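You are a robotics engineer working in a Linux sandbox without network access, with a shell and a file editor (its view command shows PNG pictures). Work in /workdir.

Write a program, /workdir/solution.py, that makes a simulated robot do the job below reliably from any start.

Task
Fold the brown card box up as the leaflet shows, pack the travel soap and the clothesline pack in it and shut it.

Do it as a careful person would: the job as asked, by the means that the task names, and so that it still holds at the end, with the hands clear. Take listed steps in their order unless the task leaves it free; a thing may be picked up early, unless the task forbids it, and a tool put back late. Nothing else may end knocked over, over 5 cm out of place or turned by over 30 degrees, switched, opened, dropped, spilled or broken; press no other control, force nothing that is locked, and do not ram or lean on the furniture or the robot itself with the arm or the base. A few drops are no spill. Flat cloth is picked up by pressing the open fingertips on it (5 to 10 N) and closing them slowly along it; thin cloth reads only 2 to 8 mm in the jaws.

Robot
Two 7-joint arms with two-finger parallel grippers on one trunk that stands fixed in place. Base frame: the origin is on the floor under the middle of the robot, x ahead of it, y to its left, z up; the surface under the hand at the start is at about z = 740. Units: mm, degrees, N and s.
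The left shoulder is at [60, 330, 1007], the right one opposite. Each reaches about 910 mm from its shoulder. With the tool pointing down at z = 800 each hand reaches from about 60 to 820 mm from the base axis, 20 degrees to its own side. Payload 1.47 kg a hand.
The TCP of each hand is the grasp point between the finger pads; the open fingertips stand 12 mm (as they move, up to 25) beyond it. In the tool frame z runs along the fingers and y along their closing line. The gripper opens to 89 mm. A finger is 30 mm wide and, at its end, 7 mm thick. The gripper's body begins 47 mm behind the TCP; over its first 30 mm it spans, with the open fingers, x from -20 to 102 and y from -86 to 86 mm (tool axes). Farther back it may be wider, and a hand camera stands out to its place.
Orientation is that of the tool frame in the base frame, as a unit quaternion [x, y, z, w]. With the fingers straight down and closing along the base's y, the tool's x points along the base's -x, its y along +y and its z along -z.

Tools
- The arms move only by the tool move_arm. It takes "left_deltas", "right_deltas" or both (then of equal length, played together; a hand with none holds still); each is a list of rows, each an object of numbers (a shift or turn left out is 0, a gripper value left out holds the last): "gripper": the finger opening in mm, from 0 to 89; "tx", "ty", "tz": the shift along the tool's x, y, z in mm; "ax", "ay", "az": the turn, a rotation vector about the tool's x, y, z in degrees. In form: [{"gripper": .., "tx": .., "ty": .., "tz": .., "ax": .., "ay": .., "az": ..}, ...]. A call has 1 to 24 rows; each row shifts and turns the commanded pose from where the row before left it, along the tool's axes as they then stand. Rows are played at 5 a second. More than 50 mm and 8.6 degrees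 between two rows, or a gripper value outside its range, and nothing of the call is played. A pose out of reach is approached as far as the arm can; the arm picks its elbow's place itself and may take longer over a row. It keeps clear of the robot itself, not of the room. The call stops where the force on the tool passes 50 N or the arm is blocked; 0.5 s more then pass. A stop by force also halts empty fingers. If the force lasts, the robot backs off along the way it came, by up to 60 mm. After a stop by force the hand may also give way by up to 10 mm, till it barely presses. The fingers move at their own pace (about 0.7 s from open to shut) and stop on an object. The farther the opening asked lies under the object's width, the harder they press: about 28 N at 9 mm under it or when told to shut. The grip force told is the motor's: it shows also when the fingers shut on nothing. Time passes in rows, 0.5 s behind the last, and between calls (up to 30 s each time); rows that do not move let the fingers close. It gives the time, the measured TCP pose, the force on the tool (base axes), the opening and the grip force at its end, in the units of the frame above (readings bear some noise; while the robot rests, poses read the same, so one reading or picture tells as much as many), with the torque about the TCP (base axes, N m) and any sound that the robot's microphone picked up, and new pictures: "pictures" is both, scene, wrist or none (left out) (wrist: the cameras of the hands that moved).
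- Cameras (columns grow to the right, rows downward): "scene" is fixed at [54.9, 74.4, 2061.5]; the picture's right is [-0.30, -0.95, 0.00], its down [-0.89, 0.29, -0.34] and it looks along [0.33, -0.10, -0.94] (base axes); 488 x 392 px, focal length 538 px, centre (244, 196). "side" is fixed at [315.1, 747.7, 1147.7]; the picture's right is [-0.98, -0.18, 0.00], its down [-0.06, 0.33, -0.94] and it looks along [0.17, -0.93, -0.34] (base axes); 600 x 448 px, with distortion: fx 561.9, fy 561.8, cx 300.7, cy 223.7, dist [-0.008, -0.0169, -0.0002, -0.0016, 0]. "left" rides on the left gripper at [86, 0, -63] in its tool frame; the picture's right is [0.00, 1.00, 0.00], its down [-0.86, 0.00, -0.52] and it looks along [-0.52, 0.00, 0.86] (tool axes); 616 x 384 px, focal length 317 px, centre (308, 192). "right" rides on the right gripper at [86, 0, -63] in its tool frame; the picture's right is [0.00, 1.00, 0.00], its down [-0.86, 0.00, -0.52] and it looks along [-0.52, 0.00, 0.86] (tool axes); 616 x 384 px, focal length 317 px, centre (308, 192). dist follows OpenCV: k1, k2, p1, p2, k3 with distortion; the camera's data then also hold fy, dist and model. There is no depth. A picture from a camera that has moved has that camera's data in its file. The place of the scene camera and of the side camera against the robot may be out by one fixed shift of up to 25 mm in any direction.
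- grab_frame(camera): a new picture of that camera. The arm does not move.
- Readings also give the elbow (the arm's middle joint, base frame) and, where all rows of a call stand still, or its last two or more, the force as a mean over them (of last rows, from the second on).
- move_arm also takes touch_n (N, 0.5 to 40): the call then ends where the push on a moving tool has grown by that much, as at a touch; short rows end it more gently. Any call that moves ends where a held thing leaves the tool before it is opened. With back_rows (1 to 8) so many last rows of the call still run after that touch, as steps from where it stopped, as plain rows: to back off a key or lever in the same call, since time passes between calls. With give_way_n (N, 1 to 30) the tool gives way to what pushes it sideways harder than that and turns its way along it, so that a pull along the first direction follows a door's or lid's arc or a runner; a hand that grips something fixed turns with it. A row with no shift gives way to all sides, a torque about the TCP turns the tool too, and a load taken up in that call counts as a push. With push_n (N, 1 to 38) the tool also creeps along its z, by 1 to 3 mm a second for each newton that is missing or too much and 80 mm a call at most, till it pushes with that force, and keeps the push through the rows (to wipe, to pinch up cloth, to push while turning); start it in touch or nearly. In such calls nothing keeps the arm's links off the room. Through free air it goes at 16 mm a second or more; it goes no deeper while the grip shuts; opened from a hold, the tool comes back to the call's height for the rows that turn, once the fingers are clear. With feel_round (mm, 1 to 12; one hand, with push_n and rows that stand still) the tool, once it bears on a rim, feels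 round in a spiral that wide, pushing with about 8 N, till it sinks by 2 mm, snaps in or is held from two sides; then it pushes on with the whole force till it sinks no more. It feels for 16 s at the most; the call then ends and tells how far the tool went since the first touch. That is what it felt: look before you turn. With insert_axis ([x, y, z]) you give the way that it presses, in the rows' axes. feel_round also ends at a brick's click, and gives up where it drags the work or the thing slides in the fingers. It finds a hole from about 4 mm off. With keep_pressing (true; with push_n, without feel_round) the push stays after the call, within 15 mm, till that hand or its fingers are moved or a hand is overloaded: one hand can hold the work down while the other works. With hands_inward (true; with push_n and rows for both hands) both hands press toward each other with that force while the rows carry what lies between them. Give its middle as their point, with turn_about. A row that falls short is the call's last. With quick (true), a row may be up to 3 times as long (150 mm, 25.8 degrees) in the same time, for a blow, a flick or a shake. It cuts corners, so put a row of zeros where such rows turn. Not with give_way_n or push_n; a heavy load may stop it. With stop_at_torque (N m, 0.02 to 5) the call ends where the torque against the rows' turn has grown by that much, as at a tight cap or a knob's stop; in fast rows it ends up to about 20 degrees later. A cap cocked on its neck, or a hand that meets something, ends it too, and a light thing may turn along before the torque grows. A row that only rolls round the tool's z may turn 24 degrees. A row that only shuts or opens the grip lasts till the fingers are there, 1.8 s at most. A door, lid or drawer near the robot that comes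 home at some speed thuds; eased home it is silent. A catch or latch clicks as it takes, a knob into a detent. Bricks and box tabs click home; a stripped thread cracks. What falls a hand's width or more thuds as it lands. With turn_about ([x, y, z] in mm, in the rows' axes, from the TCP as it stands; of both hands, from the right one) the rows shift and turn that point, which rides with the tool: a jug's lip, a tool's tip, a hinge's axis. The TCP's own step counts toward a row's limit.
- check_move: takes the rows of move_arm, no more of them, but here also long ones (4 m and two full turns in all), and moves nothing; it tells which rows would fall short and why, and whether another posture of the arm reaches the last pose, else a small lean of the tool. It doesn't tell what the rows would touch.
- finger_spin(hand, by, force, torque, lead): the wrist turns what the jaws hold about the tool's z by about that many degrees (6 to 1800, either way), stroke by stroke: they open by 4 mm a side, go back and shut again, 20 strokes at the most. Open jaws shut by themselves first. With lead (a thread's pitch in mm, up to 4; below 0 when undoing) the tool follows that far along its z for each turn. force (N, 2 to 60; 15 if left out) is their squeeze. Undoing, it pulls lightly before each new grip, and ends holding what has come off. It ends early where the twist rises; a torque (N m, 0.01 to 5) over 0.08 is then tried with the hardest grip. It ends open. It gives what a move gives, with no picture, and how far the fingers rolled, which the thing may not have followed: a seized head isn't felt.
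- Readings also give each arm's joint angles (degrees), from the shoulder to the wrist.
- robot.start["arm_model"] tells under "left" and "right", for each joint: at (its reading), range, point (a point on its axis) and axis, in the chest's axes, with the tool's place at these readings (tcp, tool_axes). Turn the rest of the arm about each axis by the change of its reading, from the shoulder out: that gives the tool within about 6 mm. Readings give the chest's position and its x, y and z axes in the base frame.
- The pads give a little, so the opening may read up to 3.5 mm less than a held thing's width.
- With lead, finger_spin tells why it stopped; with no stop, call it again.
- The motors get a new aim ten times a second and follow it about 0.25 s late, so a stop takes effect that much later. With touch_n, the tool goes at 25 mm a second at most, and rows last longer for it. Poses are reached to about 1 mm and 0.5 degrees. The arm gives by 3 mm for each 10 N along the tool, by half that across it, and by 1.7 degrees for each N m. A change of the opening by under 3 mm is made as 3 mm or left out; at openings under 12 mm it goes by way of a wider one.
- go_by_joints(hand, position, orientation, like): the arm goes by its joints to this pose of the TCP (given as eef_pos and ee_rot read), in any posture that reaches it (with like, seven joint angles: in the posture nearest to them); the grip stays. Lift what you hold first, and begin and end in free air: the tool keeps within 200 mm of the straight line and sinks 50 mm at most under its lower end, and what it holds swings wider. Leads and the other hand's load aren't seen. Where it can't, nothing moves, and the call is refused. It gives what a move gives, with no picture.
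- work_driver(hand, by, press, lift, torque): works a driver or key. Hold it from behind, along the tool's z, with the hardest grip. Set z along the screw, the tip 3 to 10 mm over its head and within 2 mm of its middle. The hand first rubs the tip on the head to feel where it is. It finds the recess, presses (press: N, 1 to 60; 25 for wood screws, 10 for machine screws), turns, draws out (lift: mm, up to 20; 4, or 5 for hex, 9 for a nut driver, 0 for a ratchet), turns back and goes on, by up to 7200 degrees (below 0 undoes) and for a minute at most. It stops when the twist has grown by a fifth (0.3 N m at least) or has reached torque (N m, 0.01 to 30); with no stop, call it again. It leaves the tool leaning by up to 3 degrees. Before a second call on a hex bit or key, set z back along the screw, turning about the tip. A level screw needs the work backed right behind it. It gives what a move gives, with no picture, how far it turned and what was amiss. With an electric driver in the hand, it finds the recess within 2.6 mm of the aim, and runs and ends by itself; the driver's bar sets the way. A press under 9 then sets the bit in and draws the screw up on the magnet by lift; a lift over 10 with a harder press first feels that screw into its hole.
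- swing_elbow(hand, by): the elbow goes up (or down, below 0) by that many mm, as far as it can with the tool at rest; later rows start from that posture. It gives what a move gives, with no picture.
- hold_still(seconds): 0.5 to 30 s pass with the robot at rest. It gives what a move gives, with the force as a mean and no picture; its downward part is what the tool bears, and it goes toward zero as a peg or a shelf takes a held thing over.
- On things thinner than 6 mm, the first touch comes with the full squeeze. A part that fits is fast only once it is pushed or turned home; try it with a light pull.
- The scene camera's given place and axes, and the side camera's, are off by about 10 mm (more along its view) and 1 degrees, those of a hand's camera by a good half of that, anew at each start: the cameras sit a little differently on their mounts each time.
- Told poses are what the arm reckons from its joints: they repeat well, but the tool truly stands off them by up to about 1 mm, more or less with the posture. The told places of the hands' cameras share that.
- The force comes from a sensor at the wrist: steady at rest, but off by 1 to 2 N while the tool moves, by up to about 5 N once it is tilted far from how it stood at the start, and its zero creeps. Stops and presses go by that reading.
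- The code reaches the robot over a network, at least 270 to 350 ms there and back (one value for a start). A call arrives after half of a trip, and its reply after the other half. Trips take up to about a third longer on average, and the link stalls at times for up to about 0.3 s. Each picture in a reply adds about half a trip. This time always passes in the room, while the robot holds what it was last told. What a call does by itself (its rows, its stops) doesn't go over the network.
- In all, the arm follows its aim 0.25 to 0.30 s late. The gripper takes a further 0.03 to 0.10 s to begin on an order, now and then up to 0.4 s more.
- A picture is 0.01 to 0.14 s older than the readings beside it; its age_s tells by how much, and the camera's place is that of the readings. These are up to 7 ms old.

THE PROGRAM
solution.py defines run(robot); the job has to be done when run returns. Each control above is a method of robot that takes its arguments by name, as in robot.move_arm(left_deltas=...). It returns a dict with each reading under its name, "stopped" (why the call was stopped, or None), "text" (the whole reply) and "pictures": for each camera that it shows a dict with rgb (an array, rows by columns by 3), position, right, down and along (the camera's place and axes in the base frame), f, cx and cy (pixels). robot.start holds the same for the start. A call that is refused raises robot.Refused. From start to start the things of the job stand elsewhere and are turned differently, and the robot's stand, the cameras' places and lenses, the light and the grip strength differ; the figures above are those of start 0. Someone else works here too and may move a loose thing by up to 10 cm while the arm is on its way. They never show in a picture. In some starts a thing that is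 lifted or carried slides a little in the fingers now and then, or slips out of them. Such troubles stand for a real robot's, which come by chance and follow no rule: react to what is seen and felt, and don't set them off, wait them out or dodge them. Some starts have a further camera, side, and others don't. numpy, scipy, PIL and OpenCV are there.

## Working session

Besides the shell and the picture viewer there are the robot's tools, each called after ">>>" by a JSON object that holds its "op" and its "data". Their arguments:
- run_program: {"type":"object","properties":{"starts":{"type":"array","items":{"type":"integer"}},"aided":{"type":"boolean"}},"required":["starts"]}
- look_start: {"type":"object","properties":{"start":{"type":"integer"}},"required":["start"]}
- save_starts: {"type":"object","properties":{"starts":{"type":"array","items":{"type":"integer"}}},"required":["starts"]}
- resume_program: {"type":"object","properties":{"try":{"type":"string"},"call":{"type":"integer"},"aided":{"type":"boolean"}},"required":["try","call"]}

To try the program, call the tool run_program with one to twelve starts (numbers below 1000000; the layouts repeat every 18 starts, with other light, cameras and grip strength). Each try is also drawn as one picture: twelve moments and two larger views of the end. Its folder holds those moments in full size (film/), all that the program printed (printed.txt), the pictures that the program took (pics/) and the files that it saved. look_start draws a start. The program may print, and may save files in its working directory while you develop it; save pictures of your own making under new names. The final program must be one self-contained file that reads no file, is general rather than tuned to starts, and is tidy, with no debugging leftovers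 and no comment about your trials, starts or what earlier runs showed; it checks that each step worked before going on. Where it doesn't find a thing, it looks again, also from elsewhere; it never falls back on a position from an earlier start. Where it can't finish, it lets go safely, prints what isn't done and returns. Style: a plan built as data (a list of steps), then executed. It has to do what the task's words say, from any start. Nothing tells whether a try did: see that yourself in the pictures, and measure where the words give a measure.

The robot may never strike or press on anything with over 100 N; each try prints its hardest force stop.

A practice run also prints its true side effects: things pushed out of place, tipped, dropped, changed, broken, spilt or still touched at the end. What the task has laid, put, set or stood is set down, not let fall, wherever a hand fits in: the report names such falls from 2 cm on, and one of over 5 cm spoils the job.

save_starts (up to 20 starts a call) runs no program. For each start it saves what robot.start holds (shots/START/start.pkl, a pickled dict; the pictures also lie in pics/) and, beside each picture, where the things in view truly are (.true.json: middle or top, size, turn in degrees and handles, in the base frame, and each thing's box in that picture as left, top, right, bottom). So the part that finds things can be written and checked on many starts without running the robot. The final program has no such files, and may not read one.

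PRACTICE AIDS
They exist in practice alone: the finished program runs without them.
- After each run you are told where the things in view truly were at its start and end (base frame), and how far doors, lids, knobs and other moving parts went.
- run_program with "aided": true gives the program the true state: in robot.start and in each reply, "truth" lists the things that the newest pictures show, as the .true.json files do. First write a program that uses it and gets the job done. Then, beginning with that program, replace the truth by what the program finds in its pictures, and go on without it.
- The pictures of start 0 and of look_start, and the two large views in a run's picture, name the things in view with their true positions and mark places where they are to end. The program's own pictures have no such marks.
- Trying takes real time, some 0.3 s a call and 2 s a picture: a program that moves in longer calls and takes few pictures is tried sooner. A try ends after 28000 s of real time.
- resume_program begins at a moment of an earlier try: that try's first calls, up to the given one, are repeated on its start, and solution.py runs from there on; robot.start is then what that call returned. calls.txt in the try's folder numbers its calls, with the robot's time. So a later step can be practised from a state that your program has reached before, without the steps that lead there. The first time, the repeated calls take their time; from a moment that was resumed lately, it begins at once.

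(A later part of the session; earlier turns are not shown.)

>>> {"op": "run_program", "data": {"starts": [110,113,116,117,119,121,124,109]}}

```text
start 110: the program ran to its end; ended at 978 s after 431 calls; force stops 0; side effects: none; picture: runs/043_start110/film.png
truly, at the start (base frame, mm): brown card box middle [529.0, -148.0, 741.0], turned -151.0 degrees; travel soap middle [515.0, 190.0, 753.0], turned -90.0 degrees; brown card box inside top [530.0, -149.0, 743.0], turned -151.0 degrees; clothesline pack middle [605.0, 190.0, 753.0], turned -90.0 degrees; brown card box right side middle [433.0, -202.0, 741.0], turned to -0.0 degrees (shut 90.0, open 0.0); brown card box right front ear middle [378.0, -103.0, 741.0], turned to -0.0 degrees (shut 90.0, open 0.0); brown card box front wall middle [473.0, -47.0, 741.0], turned to -0.0 degrees (shut 90.0, open 0.0); brown card box wall top middle [457.0, -18.0, 741.0], turned to -0.0 degrees (shut 90.0, open 0.0); brown card box right back ear middle [488.0, -300.0, 741.0], turned to 0.0 degrees (shut 90.0, open 0.0); brown card box inner wall middle [442.0, 10.0, 741.0], turned to -0.0 degrees (shut 90.0, open 0.0); brown card box back wall middle [586.0, -249.0, 741.0], turned to -0.0 degrees (shut 90.0, open 0.0); brown card box left side middle [626.0, -94.0, 741.0], turned to -0.0 degrees (shut 90.0, open 0.0); brown card box left front ear middle [571.0, 4.0, 741.0], turned to -0.0 degrees (shut 90.0, open 0.0); brown card box left back ear middle [681.0, -192.0, 741.0], turned to 0.0 degrees (shut 90.0, open 0.0); brown card box right lid wing middle [554.0, -397.0, 741.0], turned to 0.0 degrees (shut 90.0, open 0.0); brown card box lid middle [640.0, -345.0, 741.0], turned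 to 0.0 degrees (shut 90.0, open 0.0)
truly, at the end (base frame, mm): brown card box middle [535.0, -21.0, 741.0], turned -180.0 degrees; travel soap middle [534.0, -61.0, 751.0], turned -179.0 degrees; brown card box inside top [535.0, -23.0, 743.0], turned -180.0 degrees; clothesline pack middle [536.0, 6.0, 751.0], turned -179.0 degrees; brown card box wall top middle [535.0, 63.0, 800.0], turned to 81.3 degrees (shut 90.0, open 0.0); brown card box front wall middle [535.0, 66.0, 771.0], turned to 89.6 degrees (shut 90.0, open 0.0); brown card box lid flap middle [535.0, 55.0, 776.0], turned to 90.0 degrees (shut 90.0, open 0.0); brown card box inner wall middle [535.0, 59.0, 772.0], turned to 97.9 degrees (shut 90.0, open 0.0); blue goods tray middle [560.0, 190.0, 746.0], turned -90.0 degrees; brown card box left front ear middle [587.0, 63.0, 771.0], turned to 89.6 degrees (shut 90.0, open 0.0); brown card box right front ear middle [482.0, 62.0, 771.0], turned to 89.6 degrees (shut 90.0, open 0.0); brown card box lid middle [535.0, -26.0, 800.0], turned to 90.2 degrees (shut 90.0, open 0.0); brown card box left lid wing middle [611.0, -22.0, 777.0], turned to 93.4 degrees (shut 90.0, open 0.0); brown card box right lid wing middle [459.0, -23.0, 777.0], turned to 92.2 degrees (shut 90.0, open 0.0); brown card box left side middle [617.0, -21.0, 771.0], turned to 89.2 degrees (shut 90.0, open 0.0); brown card box right side middle [453.0, -21.0, 771.0], turned to 89.2 degrees (shut 90.0, open 0.0)
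truly, parts that move: brown card box right side turns from 90 (shut) to 0 (open) degrees: -0 at the start, -0 to 145.5 on the way, 89.2 at the end; brown card box right front ear turns from 90 (shut) to 0 (open) degrees: -0 at the start, -25.5 to 151.2 on the way, 89.6 at the end; brown card box front wall turns from 90 (shut) to 0 (open) degrees: -0 at the start, -0 to 90.5 on the way, 89.6 at the end; brown card box wall top turns from 90 (shut) to 0 (open) degrees: -0 at the start, -0.1 to 98 on the way, 81.3 at the end; brown card box right back ear turns from 90 (shut) to 0 (open) degrees: 0 at the start, -25.4 to 149.4 on the way, 89.6 at the end; brown card box inner wall turns from 90 (shut) to 0 (open) degrees: -0 at the start, -0 to 102.3 on the way, 97.9 at the end; brown card box back wall turns from 90 (shut) to 0 (open) degrees: -0 at the start, -1.3 to 90.4 on the way, 89.7 at the end; brown card box left side turns from 90 (shut) to 0 (open) degrees: -0 at the start, -0 to 146.2 on the way, 89.2 at the end
The box is folded, packed and shut.

start 113: the program ran to its end; ended at 954 s after 415 calls; force stops 0; side effects: none; picture: runs/043_start113/film.png
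truly, at the start (base frame, mm): brown card box middle [388.0, -125.0, 741.0], turned -169.0 degrees; travel soap middle [365.0, 240.0, 753.0], turned -90.0 degrees; brown card box inside top [389.0, -127.0, 743.0], turned -169.0 degrees; clothesline pack middle [455.0, 240.0, 753.0], turned -90.0 degrees; blue goods tray middle [410.0, 240.0, 746.0], turned -90.0 degrees; brown card box inner wall middle [355.0, 52.0, 741.0], turned to 0.0 degrees (shut 90.0, open 0.0); brown card box right side middle [280.0, -146.0, 741.0], turned to -0.0 degrees (shut 90.0, open 0.0); brown card box wall top middle [361.0, 20.0, 741.0], turned to -0.0 degrees (shut 90.0, open 0.0); brown card box back wall middle [410.0, -239.0, 741.0], turned to -0.0 degrees (shut 90.0, open 0.0); brown card box right back ear middle [301.0, -257.0, 741.0], turned to 0.0 degrees (shut 90.0, open 0.0); brown card box left front ear middle [476.0, 6.0, 741.0], turned to -0.0 degrees (shut 90.0, open 0.0); brown card box front wall middle [367.0, -12.0, 741.0], turned to -0.0 degrees (shut 90.0, open 0.0); brown card box left side middle [497.0, -105.0, 741.0], turned to -0.0 degrees (shut 90.0, open 0.0); brown card box right front ear middle [259.0, -35.0, 741.0], turned to -0.0 degrees (shut 90.0, open 0.0); brown card box left back ear middle [518.0, -215.0, 741.0], turned to 0.0 degrees (shut 90.0, open 0.0); brown card box lid middle [431.0, -348.0, 741.0], turned to 0.0 degrees (shut 90.0, open 0.0)
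truly, at the end (base frame, mm): brown card box middle [449.0, -16.0, 741.0], turned -180.0 degrees; travel soap middle [449.0, -56.0, 751.0], turned -180.0 degrees; brown card box inside top [449.0, -18.0, 743.0], turned -180.0 degrees; clothesline pack middle [449.0, 10.0, 751.0], turned -179.0 degrees; brown card box wall top middle [448.0, 67.0, 800.0], turned to 81.4 degrees (shut 90.0, open 0.0); brown card box front wall middle [448.0, 71.0, 771.0], turned to 89.6 degrees (shut 90.0, open 0.0); brown card box lid flap middle [448.0, 60.0, 775.0], turned to 90.5 degrees (shut 90.0, open 0.0); brown card box inner wall middle [448.0, 64.0, 772.0], turned to 97.8 degrees (shut 90.0, open 0.0); brown card box right front ear middle [396.0, 67.0, 771.0], turned to 89.6 degrees (shut 90.0, open 0.0); brown card box left front ear middle [501.0, 68.0, 771.0], turned to 89.6 degrees (shut 90.0, open 0.0); blue goods tray middle [410.0, 240.0, 746.0], turned -90.0 degrees; brown card box lid middle [449.0, -21.0, 799.0], turned to 89.7 degrees (shut 90.0, open 0.0); brown card box right lid wing middle [373.0, -18.0, 777.0], turned to 92.2 degrees (shut 90.0, open 0.0); brown card box left lid wing middle [524.0, -17.0, 777.0], turned to 94.2 degrees (shut 90.0, open 0.0); brown card box right side middle [367.0, -17.0, 771.0], turned to 89.2 degrees (shut 90.0, open 0.0); brown card box left side middle [531.0, -16.0, 771.0], turned to 89.2 degrees (shut 90.0, open 0.0)
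truly, parts that move: brown card box inner wall turns from 90 (shut) to 0 (open) degrees: 0 at the start, 0 to 102.1 on the way, 97.8 at the end; brown card box right side turns from 90 (shut) to 0 (open) degrees: -0 at the start, -0 to 145.5 on the way, 89.2 at the end; brown card box wall top turns from 90 (shut) to 0 (open) degrees: -0 at the start, -0.1 to 98.2 on the way, 81.4 at the end; brown card box back wall turns from 90 (shut) to 0 (open) degrees: -0 at the start, -0.3 to 90.4 on the way, 90.3 at the end; brown card box right back ear turns from 90 (shut) to 0 (open) degrees: 0 at the start, -25.6 to 151.2 on the way, 89.8 at the end; brown card box left front ear turns from 90 (shut) to 0 (open) degrees: -0 at the start, -26.6 to 149.2 on the way, 89.6 at the end; brown card box front wall turns from 90 (shut) to 0 (open) degrees: -0 at the start, -0 to 90.4 on the way, 89.6 at the end; brown card box left side turns from 90 (shut) to 0 (open) degrees: -0 at the start, -0 to 145.9 on the way, 89.2 at the end
The box is folded, packed and shut.

start 116: the program ran to its end; ended at 1008 s after 440 calls; force stops 0; side effects: none; picture: runs/043_start116/film.png
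truly, at the start (base frame, mm): brown card box middle [512.0, -176.0, 741.0], turned 144.0 degrees; travel soap middle [515.0, 140.0, 753.0], turned -90.0 degrees; brown card box inside top [511.0, -177.0, 743.0], turned 144.0 degrees; clothesline pack middle [605.0, 140.0, 753.0], turned -90.0 degrees; brown card box right back ear middle [356.0, -201.0, 741.0], turned to 0.0 degrees (shut 90.0, open 0.0); brown card box right side middle [423.0, -110.0, 741.0], turned to -0.0 degrees (shut 90.0, open 0.0); brown card box right front ear middle [490.0, -19.0, 741.0], turned to -0.0 degrees (shut 90.0, open 0.0); blue goods tray middle [560.0, 140.0, 746.0], turned -90.0 degrees; brown card box back wall middle [443.0, -269.0, 741.0], turned to -0.0 degrees (shut 90.0, open 0.0); brown card box right lid wing middle [296.0, -302.0, 741.0], turned to 0.0 degrees (shut 90.0, open 0.0); brown card box lid middle [378.0, -358.0, 741.0], turned to -0.0 degrees (shut 90.0, open 0.0); brown card box left back ear middle [534.0, -332.0, 741.0], turned to 0.0 degrees (shut 90.0, open 0.0); brown card box front wall middle [580.0, -82.0, 741.0], turned to -0.0 degrees (shut 90.0, open 0.0); brown card box wall top middle [600.0, -56.0, 741.0], turned to -0.0 degrees (shut 90.0, open 0.0); brown card box inner wall middle [619.0, -30.0, 741.0], turned to -0.0 degrees (shut 90.0, open 0.0); brown card box left side middle [601.0, -241.0, 741.0], turned to -0.0 degrees (shut 90.0, open 0.0)
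truly, at the end (base frame, mm): brown card box middle [531.0, -26.0, 741.0], turned 179.0 degrees; travel soap middle [532.0, -66.0, 751.0], turned 179.0 degrees; brown card box inside top [531.0, -28.0, 743.0], turned 179.0 degrees; clothesline pack middle [533.0, 0.0, 751.0], turned 179.0 degrees; brown card box wall top middle [532.0, 58.0, 800.0], turned to 83.3 degrees (shut 90.0, open 0.0); brown card box front wall middle [532.0, 61.0, 771.0], turned to 89.6 degrees (shut 90.0, open 0.0); brown card box lid flap middle [531.0, 50.0, 775.0], turned to 87.9 degrees (shut 90.0, open 0.0); brown card box inner wall middle [532.0, 54.0, 772.0], turned to 95.9 degrees (shut 90.0, open 0.0); blue goods tray middle [560.0, 140.0, 746.0], turned -90.0 degrees; brown card box left front ear middle [584.0, 57.0, 771.0], turned to 89.6 degrees (shut 90.0, open 0.0); brown card box right front ear middle [479.0, 58.0, 771.0], turned to 89.6 degrees (shut 90.0, open 0.0); brown card box lid middle [531.0, -33.0, 799.0], turned to 92.0 degrees (shut 90.0, open 0.0); brown card box left lid wing middle [606.0, -30.0, 777.0], turned to 94.0 degrees (shut 90.0, open 0.0); brown card box right lid wing middle [455.0, -28.0, 777.0], turned to 92.5 degrees (shut 90.0, open 0.0); brown card box left side middle [613.0, -27.0, 771.0], turned to 89.3 degrees (shut 90.0, open 0.0); brown card box right side middle [449.0, -25.0, 771.0], turned to 89.3 degrees (shut 90.0, open 0.0)
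truly, parts that move: brown card box right back ear turns from 90 (shut) to 0 (open) degrees: 0 at the start, -24.6 to 150.6 on the way, 89.5 at the end; brown card box right side turns from 90 (shut) to 0 (open) degrees: -0 at the start, -0 to 145.2 on the way, 89.3 at the end; brown card box right front ear turns from 90 (shut) to 0 (open) degrees: -0 at the start, -24.7 to 147.3 on the way, 89.6 at the end; brown card box back wall turns from 90 (shut) to 0 (open) degrees: -0 at the start, -1.2 to 90.4 on the way, 88.1 at the end; brown card box right lid wing turns from 90 (shut) to 0 (open) degrees: 0 at the start, 0 to 156.9 on the way, 92.5 at the end; brown card box lid turns from 90 (shut) to 0 (open) degrees: -0 at the start, -2.3 to 92 on the way, 92 at the end; brown card box left back ear turns from 90 (shut) to 0 (open) degrees: 0 at the start, -25.9 to 147.4 on the way, 89.5 at the end; brown card box front wall turns from 90 (shut) to 0 (open) degrees: -0 at the start, -0 to 90.4 on the way, 89.6 at the end
pack the clothesline pack: the left hand lost its hold
The box is folded, packed and shut.

start 117: the program ran to its end; ended at 989 s after 419 calls; force stops 0; side effects: none; picture: runs/043_start117/film.png
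truly, at the start (base frame, mm): brown card box middle [603.0, -146.0, 741.0], turned 158.0 degrees; travel soap middle [515.0, 140.0, 753.0], turned -90.0 degrees; brown card box inside top [603.0, -148.0, 743.0], turned 158.0 degrees; clothesline pack middle [605.0, 140.0, 753.0], turned -90.0 degrees; brown card box right back ear middle [458.0, -209.0, 741.0], turned to 0.0 degrees (shut 90.0, open 0.0); brown card box right lid wing middle [424.0, -322.0, 741.0], turned to 0.0 degrees (shut 90.0, open 0.0); brown card box back wall middle [560.0, -254.0, 741.0], turned to -0.0 degrees (shut 90.0, open 0.0); brown card box lid middle [518.0, -356.0, 741.0], turned to 0.0 degrees (shut 90.0, open 0.0); brown card box right side middle [501.0, -105.0, 741.0], turned to -0.0 degrees (shut 90.0, open 0.0); blue goods tray middle [560.0, 140.0, 746.0], turned -90.0 degrees; brown card box right front ear middle [543.0, 0.0, 741.0], turned to -0.0 degrees (shut 90.0, open 0.0); brown card box lid flap middle [478.0, -454.0, 741.0], turned to 0.0 degrees (shut 90.0, open 0.0); brown card box left back ear middle [663.0, -292.0, 741.0], turned to 0.0 degrees (shut 90.0, open 0.0); brown card box left lid wing middle [609.0, -397.0, 741.0], turned to 0.0 degrees (shut 90.0, open 0.0); brown card box left side middle [706.0, -188.0, 741.0], turned to -0.0 degrees (shut 90.0, open 0.0); brown card box inner wall middle [671.0, 20.0, 741.0], turned to 0.0 degrees (shut 90.0, open 0.0)
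truly, at the end (base frame, mm): brown card box middle [532.0, -31.0, 741.0], turned 180.0 degrees; travel soap middle [534.0, -73.0, 751.0], turned 180.0 degrees; brown card box inside top [532.0, -33.0, 743.0], turned 180.0 degrees; clothesline pack middle [532.0, -6.0, 751.0], turned 180.0 degrees; brown card box wall top middle [533.0, 52.0, 800.0], turned to 82.4 degrees (shut 90.0, open 0.0); brown card box front wall middle [533.0, 55.0, 771.0], turned to 89.6 degrees (shut 90.0, open 0.0); brown card box lid flap middle [533.0, 45.0, 775.0], turned to 89.9 degrees (shut 90.0, open 0.0); brown card box inner wall middle [533.0, 48.0, 772.0], turned to 96.8 degrees (shut 90.0, open 0.0); blue goods tray middle [560.0, 140.0, 746.0], turned -90.0 degrees; brown card box left front ear middle [585.0, 52.0, 771.0], turned to 89.6 degrees (shut 90.0, open 0.0); brown card box right front ear middle [480.0, 52.0, 771.0], turned to 89.6 degrees (shut 90.0, open 0.0); brown card box lid middle [532.0, -36.0, 799.0], turned to 90.3 degrees (shut 90.0, open 0.0); brown card box left lid wing middle [608.0, -34.0, 777.0], turned to 94.0 degrees (shut 90.0, open 0.0); brown card box right lid wing middle [457.0, -32.0, 777.0], turned to 93.4 degrees (shut 90.0, open 0.0); brown card box left side middle [614.0, -32.0, 771.0], turned to 89.2 degrees (shut 90.0, open 0.0); brown card box right side middle [450.0, -31.0, 771.0], turned to 89.2 degrees (shut 90.0, open 0.0)
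truly, parts that move: brown card box right back ear turns from 90 (shut) to 0 (open) degrees: 0 at the start, -26.6 to 148.9 on the way, 89.6 at the end; brown card box right lid wing turns from 90 (shut) to 0 (open) degrees: 0 at the start, 0 to 158.2 on the way, 93.4 at the end; brown card box back wall turns from 90 (shut) to 0 (open) degrees: -0 at the start, -1.3 to 90.4 on the way, 89.8 at the end; brown card box lid turns from 90 (shut) to 0 (open) degrees: 0 at the start, -2.4 to 90.3 on the way, 90.3 at the end; brown card box right side turns from 90 (shut) to 0 (open) degrees: -0 at the start, -0 to 145.9 on the way, 89.2 at the end; brown card box right front ear turns from 90 (shut) to 0 (open) degrees: -0 at the start, -26.6 to 148.3 on the way, 89.6 at the end; brown card box lid flap turns from 90 (shut) to 0 (open) degrees: 0 at the start, 0 to 109.8 on the way, 89.9 at the end; brown card box left back ear turns from 90 (shut) to 0 (open) degrees: 0 at the start, -24.6 to 147.5 on the way, 89.6 at the end
The box is folded, packed and shut.

start 119: the program ran to its end; ended at 988 s after 435 calls; force stops 0; side effects: none; picture: runs/043_start119/film.png
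truly, at the start (base frame, mm): brown card box middle [415.0, -279.0, 741.0], turned -169.0 degrees; travel soap middle [365.0, 140.0, 753.0], turned -90.0 degrees; brown card box inside top [416.0, -281.0, 743.0], turned -169.0 degrees; clothesline pack middle [455.0, 140.0, 753.0], turned -90.0 degrees; brown card box right side middle [307.0, -301.0, 741.0], turned to -0.0 degrees (shut 90.0, open 0.0); brown card box front wall middle [392.0, -166.0, 741.0], turned to -0.0 degrees (shut 90.0, open 0.0); brown card box right front ear middle [285.0, -191.0, 741.0], turned to -0.0 degrees (shut 90.0, open 0.0); brown card box wall top middle [386.0, -134.0, 741.0], turned to -0.0 degrees (shut 90.0, open 0.0); brown card box left side middle [524.0, -257.0, 741.0], turned to -0.0 degrees (shut 90.0, open 0.0); brown card box back wall middle [438.0, -393.0, 741.0], turned to -0.0 degrees (shut 90.0, open 0.0); brown card box inner wall middle [379.0, -103.0, 741.0], turned to 0.0 degrees (shut 90.0, open 0.0); brown card box right back ear middle [329.0, -411.0, 741.0], turned to 0.0 degrees (shut 90.0, open 0.0); brown card box left front ear middle [501.0, -147.0, 741.0], turned to -0.0 degrees (shut 90.0, open 0.0); blue goods tray middle [410.0, 140.0, 746.0], turned -90.0 degrees; brown card box left back ear middle [546.0, -368.0, 741.0], turned to 0.0 degrees (shut 90.0, open 0.0); brown card box lid middle [460.0, -501.0, 741.0], turned to 0.0 degrees (shut 90.0, open 0.0)
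truly, at the end (base frame, mm): brown card box middle [432.0, -30.0, 741.0], turned 180.0 degrees; travel soap middle [435.0, -69.0, 751.0], turned -180.0 degrees; brown card box inside top [432.0, -31.0, 743.0], turned 180.0 degrees; clothesline pack middle [432.0, -3.0, 751.0], turned 180.0 degrees; brown card box wall top middle [433.0, 54.0, 800.0], turned to 84.2 degrees (shut 90.0, open 0.0); brown card box front wall middle [433.0, 57.0, 771.0], turned to 89.5 degrees (shut 90.0, open 0.0); brown card box lid flap middle [433.0, 46.0, 774.0], turned to 88.6 degrees (shut 90.0, open 0.0); brown card box inner wall middle [433.0, 50.0, 772.0], turned to 95.0 degrees (shut 90.0, open 0.0); blue goods tray middle [410.0, 140.0, 746.0], turned -90.0 degrees; brown card box right front ear middle [380.0, 54.0, 771.0], turned to 89.6 degrees (shut 90.0, open 0.0); brown card box left front ear middle [485.0, 53.0, 771.0], turned to 89.6 degrees (shut 90.0, open 0.0); brown card box lid middle [432.0, -36.0, 799.0], turned to 91.4 degrees (shut 90.0, open 0.0); brown card box left lid wing middle [507.0, -33.0, 777.0], turned to 95.2 degrees (shut 90.0, open 0.0); brown card box right lid wing middle [356.0, -32.0, 776.0], turned to 92.2 degrees (shut 90.0, open 0.0); brown card box right side middle [350.0, -29.0, 771.0], turned to 89.3 degrees (shut 90.0, open 0.0); brown card box left side middle [514.0, -30.0, 771.0], turned to 89.3 degrees (shut 90.0, open 0.0)
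truly, parts that move: brown card box right side turns from 90 (shut) to 0 (open) degrees: -0 at the start, -0 to 144.8 on the way, 89.3 at the end; brown card box front wall turns from 90 (shut) to 0 (open) degrees: -0 at the start, -0 to 90.5 on the way, 89.5 at the end; brown card box right front ear turns from 90 (shut) to 0 (open) degrees: -0 at the start, -23.8 to 149.1 on the way, 89.6 at the end; brown card box wall top turns from 90 (shut) to 0 (open) degrees: -0 at the start, -0.1 to 98.1 on the way, 84.2 at the end; brown card box left side turns from 90 (shut) to 0 (open) degrees: -0 at the start, -0 to 146.8 on the way, 89.3 at the end; brown card box back wall turns from 90 (shut) to 0 (open) degrees: -0 at the start, -0.8 to 90.4 on the way, 88.8 at the end; brown card box inner wall turns from 90 (shut) to 0 (open) degrees: 0 at the start, 0 to 106.3 on the way, 95 at the end; brown card box right back ear turns from 90 (shut) to 0 (open) degrees: 0 at the start, -23.7 to 155.9 on the way, 89.5 at the end
The box is folded, packed and shut.

start 121: the program ran to its end; ended at 998 s after 429 calls; force stops 0; side effects: none; picture: runs/043_start121/film.png
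truly, at the start (base frame, mm): brown card box middle [486.0, -151.0, 741.0], turned 154.0 degrees; travel soap middle [468.0, 225.0, 753.0], turned -122.0 degrees; brown card box inside top [485.0, -153.0, 743.0], turned 154.0 degrees; clothesline pack middle [544.0, 177.0, 753.0], turned -122.0 degrees; brown card box right side middle [386.0, -103.0, 741.0], turned to -0.0 degrees (shut 90.0, open 0.0); brown card box back wall middle [436.0, -255.0, 741.0], turned to -0.0 degrees (shut 90.0, open 0.0); brown card box right back ear middle [338.0, -205.0, 741.0], turned to 0.0 degrees (shut 90.0, open 0.0); brown card box front wall middle [536.0, -47.0, 741.0], turned to -0.0 degrees (shut 90.0, open 0.0); brown card box left side middle [586.0, -199.0, 741.0], turned to -0.0 degrees (shut 90.0, open 0.0); brown card box right front ear middle [435.0, -2.0, 741.0], turned to -0.0 degrees (shut 90.0, open 0.0); brown card box left back ear middle [537.0, -300.0, 741.0], turned to 0.0 degrees (shut 90.0, open 0.0); brown card box wall top middle [550.0, -18.0, 741.0], turned to -0.0 degrees (shut 90.0, open 0.0); brown card box lid middle [388.0, -355.0, 741.0], turned to 0.0 degrees (shut 90.0, open 0.0); brown card box right lid wing middle [297.0, -315.0, 741.0], turned to 0.0 degrees (shut 90.0, open 0.0); blue goods tray middle [506.0, 201.0, 746.0], turned -122.0 degrees; brown card box left front ear middle [634.0, -97.0, 741.0], turned to -0.0 degrees (shut 90.0, open 0.0)
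truly, at the end (base frame, mm): brown card box middle [485.0, -19.0, 741.0], turned 180.0 degrees; travel soap middle [485.0, -58.0, 751.0], turned 180.0 degrees; brown card box inside top [485.0, -21.0, 743.0], turned 180.0 degrees; clothesline pack middle [485.0, 8.0, 751.0], turned 179.0 degrees; brown card box wall top middle [485.0, 64.0, 800.0], turned to 83.2 degrees (shut 90.0, open 0.0); brown card box front wall middle [485.0, 67.0, 771.0], turned to 89.6 degrees (shut 90.0, open 0.0); brown card box lid flap middle [485.0, 56.0, 775.0], turned to 87.8 degrees (shut 90.0, open 0.0); brown card box inner wall middle [485.0, 60.0, 772.0], turned to 96.1 degrees (shut 90.0, open 0.0); blue goods tray middle [506.0, 201.0, 746.0], turned -122.0 degrees; brown card box right front ear middle [433.0, 64.0, 771.0], turned to 89.6 degrees (shut 90.0, open 0.0); brown card box left front ear middle [538.0, 64.0, 771.0], turned to 89.6 degrees (shut 90.0, open 0.0); brown card box lid middle [485.0, -26.0, 800.0], turned to 92.0 degrees (shut 90.0, open 0.0); brown card box right lid wing middle [409.0, -23.0, 777.0], turned to 92.1 degrees (shut 90.0, open 0.0); brown card box left lid wing middle [561.0, -23.0, 777.0], turned to 92.7 degrees (shut 90.0, open 0.0); brown card box right side middle [403.0, -19.0, 771.0], turned to 89.5 degrees (shut 90.0, open 0.0); brown card box left side middle [567.0, -20.0, 771.0], turned to 89.5 degrees (shut 90.0, open 0.0)
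truly, parts that move: brown card box right side turns from 90 (shut) to 0 (open) degrees: -0 at the start, -0 to 146.4 on the way, 89.5 at the end; brown card box back wall turns from 90 (shut) to 0 (open) degrees: -0 at the start, -0.9 to 90.4 on the way, 87.8 at the end; brown card box right back ear turns from 90 (shut) to 0 (open) degrees: 0 at the start, -27.9 to 152.7 on the way, 89.5 at the end; brown card box front wall turns from 90 (shut) to 0 (open) degrees: -0 at the start, -0 to 90.4 on the way, 89.6 at the end; brown card box left side turns from 90 (shut) to 0 (open) degrees: -0 at the start, -0 to 145.8 on the way, 89.5 at the end; brown card box right front ear turns from 90 (shut) to 0 (open) degrees: -0 at the start, -27.9 to 150.2 on the way, 89.6 at the end; brown card box left back ear turns from 90 (shut) to 0 (open) degrees: 0 at the start, -26.3 to 149.5 on the way, 89.5 at the end; brown card box wall top turns from 90 (shut) to 0 (open) degrees: -0 at the start, -0.1 to 97.8 on the way, 83.2 at the end
The box is folded, packed and shut.

start 124: the program ran to its end; ended at 1001 s after 419 calls; force stops 0; side effects: none; picture: runs/043_start124/film.png
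truly, at the start (base frame, mm): brown card box middle [521.0, -115.0, 741.0], turned 157.0 degrees; travel soap middle [462.0, 190.0, 753.0], turned -91.0 degrees; brown card box inside top [520.0, -117.0, 743.0], turned 157.0 degrees; clothesline pack middle [552.0, 189.0, 753.0], turned -91.0 degrees; brown card box right back ear middle [375.0, -174.0, 741.0], turned to 0.0 degrees (shut 90.0, open 0.0); brown card box right side middle [419.0, -71.0, 741.0], turned to -0.0 degrees (shut 90.0, open 0.0); brown card box back wall middle [475.0, -221.0, 741.0], turned to -0.0 degrees (shut 90.0, open 0.0); brown card box right lid wing middle [338.0, -286.0, 741.0], turned to 0.0 degrees (shut 90.0, open 0.0); brown card box right front ear middle [464.0, 32.0, 741.0], turned to -0.0 degrees (shut 90.0, open 0.0); brown card box lid middle [431.0, -323.0, 741.0], turned to 0.0 degrees (shut 90.0, open 0.0); brown card box left back ear middle [577.0, -262.0, 741.0], turned to 0.0 degrees (shut 90.0, open 0.0); brown card box left side middle [622.0, -159.0, 741.0], turned to -0.0 degrees (shut 90.0, open 0.0); brown card box front wall middle [567.0, -9.0, 741.0], turned to -0.0 degrees (shut 90.0, open 0.0); brown card box wall top middle [580.0, 21.0, 741.0], turned to -0.0 degrees (shut 90.0, open 0.0); brown card box left lid wing middle [521.0, -366.0, 741.0], turned to 0.0 degrees (shut 90.0, open 0.0); brown card box left front ear middle [667.0, -56.0, 741.0], turned to -0.0 degrees (shut 90.0, open 0.0)
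truly, at the end (base frame, mm): brown card box middle [486.0, -19.0, 741.0], turned 180.0 degrees; travel soap middle [485.0, -59.0, 751.0], turned 180.0 degrees; brown card box inside top [486.0, -21.0, 743.0], turned 180.0 degrees; clothesline pack middle [485.0, 7.0, 751.0], turned 180.0 degrees; brown card box wall top middle [486.0, 64.0, 800.0], turned to 81.8 degrees (shut 90.0, open 0.0); brown card box front wall middle [486.0, 68.0, 771.0], turned to 89.6 degrees (shut 90.0, open 0.0); brown card box lid flap middle [486.0, 57.0, 776.0], turned to 90.3 degrees (shut 90.0, open 0.0); brown card box inner wall middle [486.0, 60.0, 772.0], turned to 97.4 degrees (shut 90.0, open 0.0); blue goods tray middle [507.0, 189.0, 746.0], turned -91.0 degrees; brown card box left front ear middle [538.0, 64.0, 771.0], turned to 89.6 degrees (shut 90.0, open 0.0); brown card box right front ear middle [433.0, 64.0, 771.0], turned to 89.6 degrees (shut 90.0, open 0.0); brown card box lid middle [486.0, -24.0, 800.0], turned to 89.8 degrees (shut 90.0, open 0.0); brown card box left lid wing middle [561.0, -21.0, 777.0], turned to 93.6 degrees (shut 90.0, open 0.0); brown card box right lid wing middle [409.0, -20.0, 777.0], turned to 92.1 degrees (shut 90.0, open 0.0); brown card box left side middle [568.0, -20.0, 771.0], turned to 89.2 degrees (shut 90.0, open 0.0); brown card box right side middle [404.0, -19.0, 771.0], turned to 89.2 degrees (shut 90.0, open 0.0)
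truly, parts that move: brown card box right back ear turns from 90 (shut) to 0 (open) degrees: 0 at the start, -24.1 to 152.7 on the way, 89.6 at the end; brown card box right side turns from 90 (shut) to 0 (open) degrees: -0 at the start, -0 to 145 on the way, 89.2 at the end; brown card box back wall turns from 90 (shut) to 0 (open) degrees: -0 at the start, -1 to 90.4 on the way, 90 at the end; brown card box right lid wing turns from 90 (shut) to 0 (open) degrees: 0 at the start, 0 to 157 on the way, 92.1 at the end; brown card box right front ear turns from 90 (shut) to 0 (open) degrees: -0 at the start, -24.1 to 149.7 on the way, 89.6 at the end; brown card box lid turns from 90 (shut) to 0 (open) degrees: 0 at the start, -2.3 to 89.8 on the way, 89.8 at the end; brown card box left back ear turns from 90 (shut) to 0 (open) degrees: 0 at the start, -24.8 to 148.4 on the way, 89.6 at the end; brown card box left side turns from 90 (shut) to 0 (open) degrees: -0 at the start, -0 to 145.2 on the way, 89.2 at the end
The box is folded, packed and shut.

start 109: the program ran to its end; ended at 946 s after 419 calls; force stops 0; side effects: none; picture: runs/043_start109/film.png
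truly, at the start (base frame, mm): brown card box middle [469.0, -163.0, 741.0], turned 172.0 degrees; travel soap middle [415.0, 140.0, 753.0], turned -90.0 degrees; brown card box inside top [468.0, -165.0, 743.0], turned 172.0 degrees; clothesline pack middle [505.0, 140.0, 753.0], turned -90.0 degrees; brown card box right side middle [359.0, -148.0, 741.0], turned to -0.0 degrees (shut 90.0, open 0.0); brown card box back wall middle [453.0, -278.0, 741.0], turned to -0.0 degrees (shut 90.0, open 0.0); brown card box right back ear middle [344.0, -260.0, 741.0], turned to 0.0 degrees (shut 90.0, open 0.0); brown card box left side middle [578.0, -178.0, 741.0], turned to -0.0 degrees (shut 90.0, open 0.0); brown card box front wall middle [484.0, -48.0, 741.0], turned to -0.0 degrees (shut 90.0, open 0.0); brown card box right front ear middle [375.0, -36.0, 741.0], turned to -0.0 degrees (shut 90.0, open 0.0); brown card box left back ear middle [563.0, -290.0, 741.0], turned to 0.0 degrees (shut 90.0, open 0.0); blue goods tray middle [460.0, 140.0, 746.0], turned -90.0 degrees; brown card box wall top middle [489.0, -16.0, 741.0], turned to -0.0 degrees (shut 90.0, open 0.0); brown card box lid middle [438.0, -387.0, 741.0], turned to 0.0 degrees (shut 90.0, open 0.0); brown card box right lid wing middle [338.0, -377.0, 741.0], turned to 0.0 degrees (shut 90.0, open 0.0); brown card box left front ear middle [594.0, -67.0, 741.0], turned to -0.0 degrees (shut 90.0, open 0.0)
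truly, at the end (base frame, mm): brown card box middle [448.0, -30.0, 741.0], turned 180.0 degrees; travel soap middle [450.0, -70.0, 751.0], turned 180.0 degrees; brown card box inside top [448.0, -32.0, 743.0], turned 180.0 degrees; clothesline pack middle [450.0, -5.0, 751.0], turned 179.0 degrees; brown card box wall top middle [449.0, 54.0, 800.0], turned to 84.8 degrees (shut 90.0, open 0.0); brown card box front wall middle [449.0, 57.0, 771.0], turned to 89.5 degrees (shut 90.0, open 0.0); brown card box lid flap middle [449.0, 45.0, 775.0], turned to 87.6 degrees (shut 90.0, open 0.0); blue goods tray middle [460.0, 140.0, 746.0], turned -90.0 degrees; brown card box inner wall middle [449.0, 50.0, 771.0], turned to 94.4 degrees (shut 90.0, open 0.0); brown card box left front ear middle [501.0, 53.0, 771.0], turned to 89.6 degrees (shut 90.0, open 0.0); brown card box right front ear middle [397.0, 54.0, 771.0], turned to 89.6 degrees (shut 90.0, open 0.0); brown card box lid middle [448.0, -37.0, 799.0], turned to 92.2 degrees (shut 90.0, open 0.0); brown card box left lid wing middle [524.0, -34.0, 777.0], turned to 92.9 degrees (shut 90.0, open 0.0); brown card box right lid wing middle [372.0, -33.0, 777.0], turned to 92.5 degrees (shut 90.0, open 0.0); brown card box left side middle [530.0, -31.0, 771.0], turned to 89.5 degrees (shut 90.0, open 0.0); brown card box right side middle [367.0, -29.0, 771.0], turned to 89.5 degrees (shut 90.0, open 0.0)
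truly, parts that move: brown card box right side turns from 90 (shut) to 0 (open) degrees: -0 at the start, -0 to 145.8 on the way, 89.5 at the end; brown card box back wall turns from 90 (shut) to 0 (open) degrees: -0 at the start, -0.8 to 90.4 on the way, 87.8 at the end; brown card box right back ear turns from 90 (shut) to 0 (open) degrees: 0 at the start, -26.4 to 148.6 on the way, 89.5 at the end; brown card box left side turns from 90 (shut) to 0 (open) degrees: -0 at the start, -0 to 145.9 on the way, 89.5 at the end; brown card box front wall turns from 90 (shut) to 0 (open) degrees: -0 at the start, -0 to 90.5 on the way, 89.5 at the end; brown card box right front ear turns from 90 (shut) to 0 (open) degrees: -0 at the start, -26.5 to 147.8 on the way, 89.6 at the end; brown card box left back ear turns from 90 (shut) to 0 (open) degrees: 0 at the start, -26.7 to 148 on the way, 89.5 at the end; brown card box wall top turns from 90 (shut) to 0 (open) degrees: -0 at the start, -0.1 to 98 on the way, 84.8 at the end
The box is folded, packed and shut.
```

View /workdir/runs/043_start116/film.png

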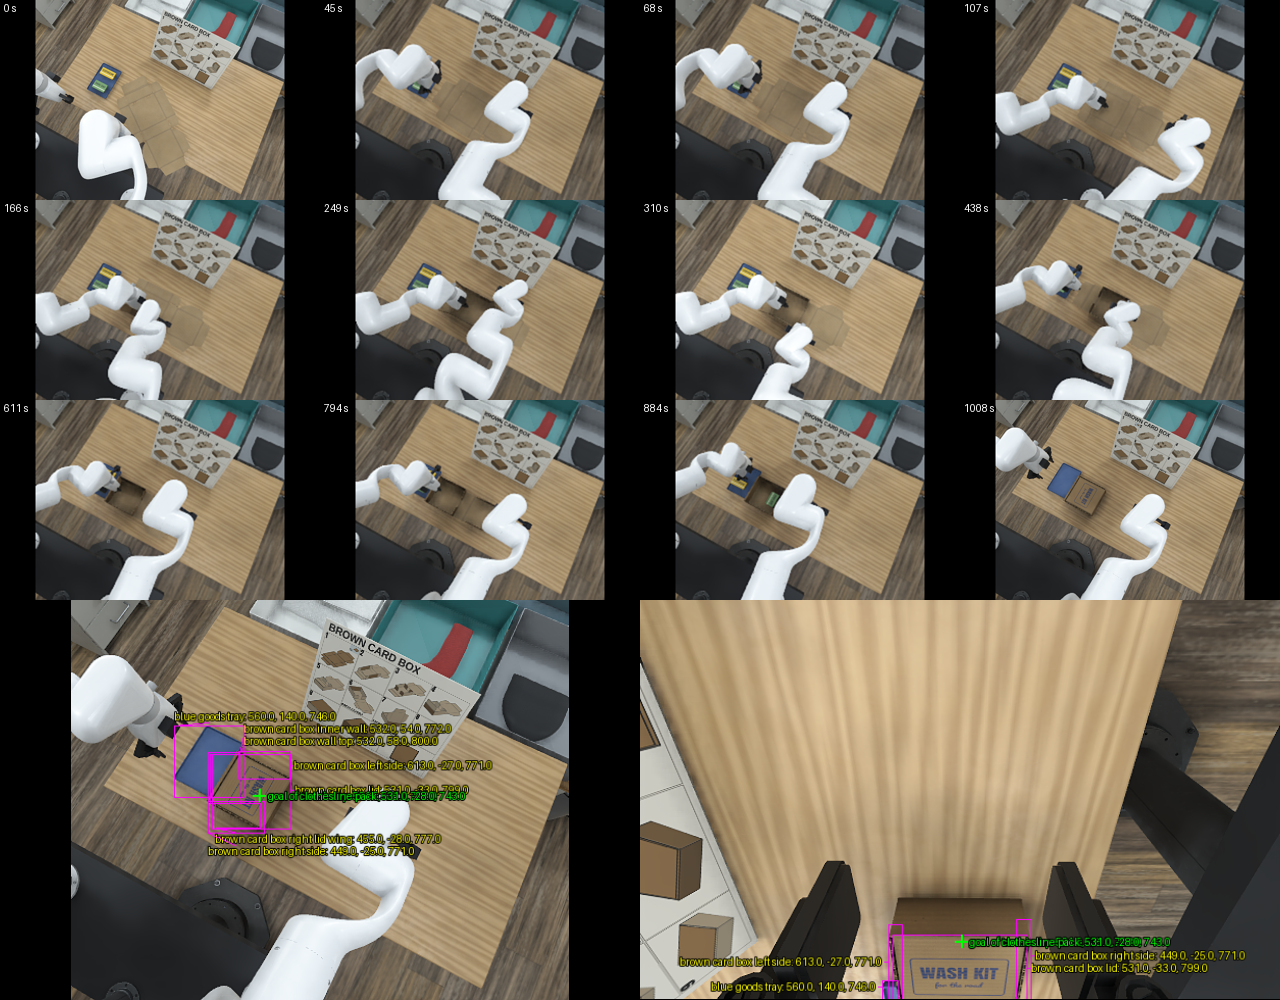

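```bash
cd /workdir; cp solution.py /tmp/solution_043.py; cp -r dev /tmp/dev_043; for d in runs/043_*; do echo $d; cat $d/printed.txt | head; done; ls runs/043_start116; tail -70 runs/043_start116/calls.txt | cut -c1-220
```

```text
runs/043_start109
The box is folded, packed and shut.
runs/043_start110
The box is folded, packed and shut.
runs/043_start113
The box is folded, packed and shut.
runs/043_start116
pack the clothesline pack: the left hand lost its hold
The box is folded, packed and shut.
runs/043_start117
The box is folded, packed and shut.
runs/043_start119
The box is folded, packed and shut.
runs/043_start121
The box is folded, packed and shut.
runs/043_start124
The box is folded, packed and shut.
calls.txt
film
film.png
pics
printed.txt
solution.py
371 872.2 s move_arm
372 872.5 s grab_frame
373 875.2 s move_arm
374 875.5 s grab_frame
375 877.7 s move_arm
376 878.1 s grab_frame
377 880.0 s move_arm
378 883.6 s move_arm
379 885.0 s move_arm
380 886.2 s move_arm
381 889.5 s move_arm
382 891.7 s move_arm
383 892.8 s move_arm
384 894.0 s move_arm
385 895.1 s move_arm
386 895.4 s grab_frame
387 897.8 s move_arm
388 898.0 s grab_frame
389 900.5 s move_arm
390 904.1 s move_arm
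391 905.4 s move_arm
392 907.5 s move_arm
393 908.5 s move_arm
394 908.8 s grab_frame
395 913.0 s move_arm
396 916.1 s move_arm
397 918.1 s move_arm
398 919.8 s move_arm
399 921.9 s move_arm
400 923.7 s move_arm
401 927.0 s move_arm
402 927.3 s grab_frame
403 929.2 s move_arm
404 929.5 s grab_frame
405 931.6 s move_arm
406 932.6 s move_arm
407 934.0 s move_arm
408 934.3 s grab_frame
409 937.2 s move_arm
410 940.4 s move_arm
411 942.1 s move_arm
412 945.8 s move_arm
413 950.8 s move_arm
414 956.5 s move_arm
415 961.0 s move_arm
416 963.5 s move_arm
417 964.8 s move_arm
418 966.0 s move_arm
419 967.1 s move_arm
420 968.1 s move_arm
421 970.4 s move_arm
422 973.7 s move_arm
423 974.7 s move_arm
424 975.8 s move_arm
425 976.9 s move_arm
426 980.2 s move_arm
427 981.2 s move_arm
428 982.3 s move_arm
429 983.5 s move_arm
430 985.8 s move_arm
431 987.8 s move_arm
432 991.1 s move_arm
433 994.3 s move_arm
434 997.2 s move_arm
435 999.0 s move_arm
436 1000.5 s move_arm
437 1003.8 s move_arm
438 1004.0 s grab_frame
439 1006.1 s move_arm
440 1007.6 s move_arm
```

```bash
cd /workdir && ls runs/043_start116/pics | grep png | tail -14; ls runs/043_start116/film; python3 - <<'E'
from PIL import Image, ImageDraw
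import glob
ps=sorted(glob.glob('runs/043_start116/pics/*.png'))
sel=ps[-10:]
W,H=410,256
im=Image.new('RGB',(W*4,H*5))
for i,p in enumerate(sel):
    a=Image.open(p).resize((W,H)); ImageDraw.Draw(a).text((4,4),p.split('/')[-1],fill='red'); im.paste(a,((i%4)*W,(i//4)*H))
for j,d in enumerate(sorted(glob.glob('runs/043_*'))):
    p=sorted(glob.glob(d+'/pics/*.png'))[-1]
    a=Image.open(p).resize((W,H)); ImageDraw.Draw(a).text((4,4),d,fill='red'); i=12+j; im.paste(a,((i%4)*W,(i//4)*H))
im.save('/tmp/m.png')
E
```

```text
400_right.png
406_left.png
408_left.png
414_right.png
422_left.png
424_left.png
426_left.png
437_left.png
439_left.png
445_right.png
453_left.png
455_left.png
460_left.png
491_left.png
00_0s.png
01_45s.png
02_68s.png
03_107s.png
04_166s.png
05_249s.png
06_310s.png
07_438s.png
08_611s.png
09_794s.png
10_884s.png
11_1008s.png
```

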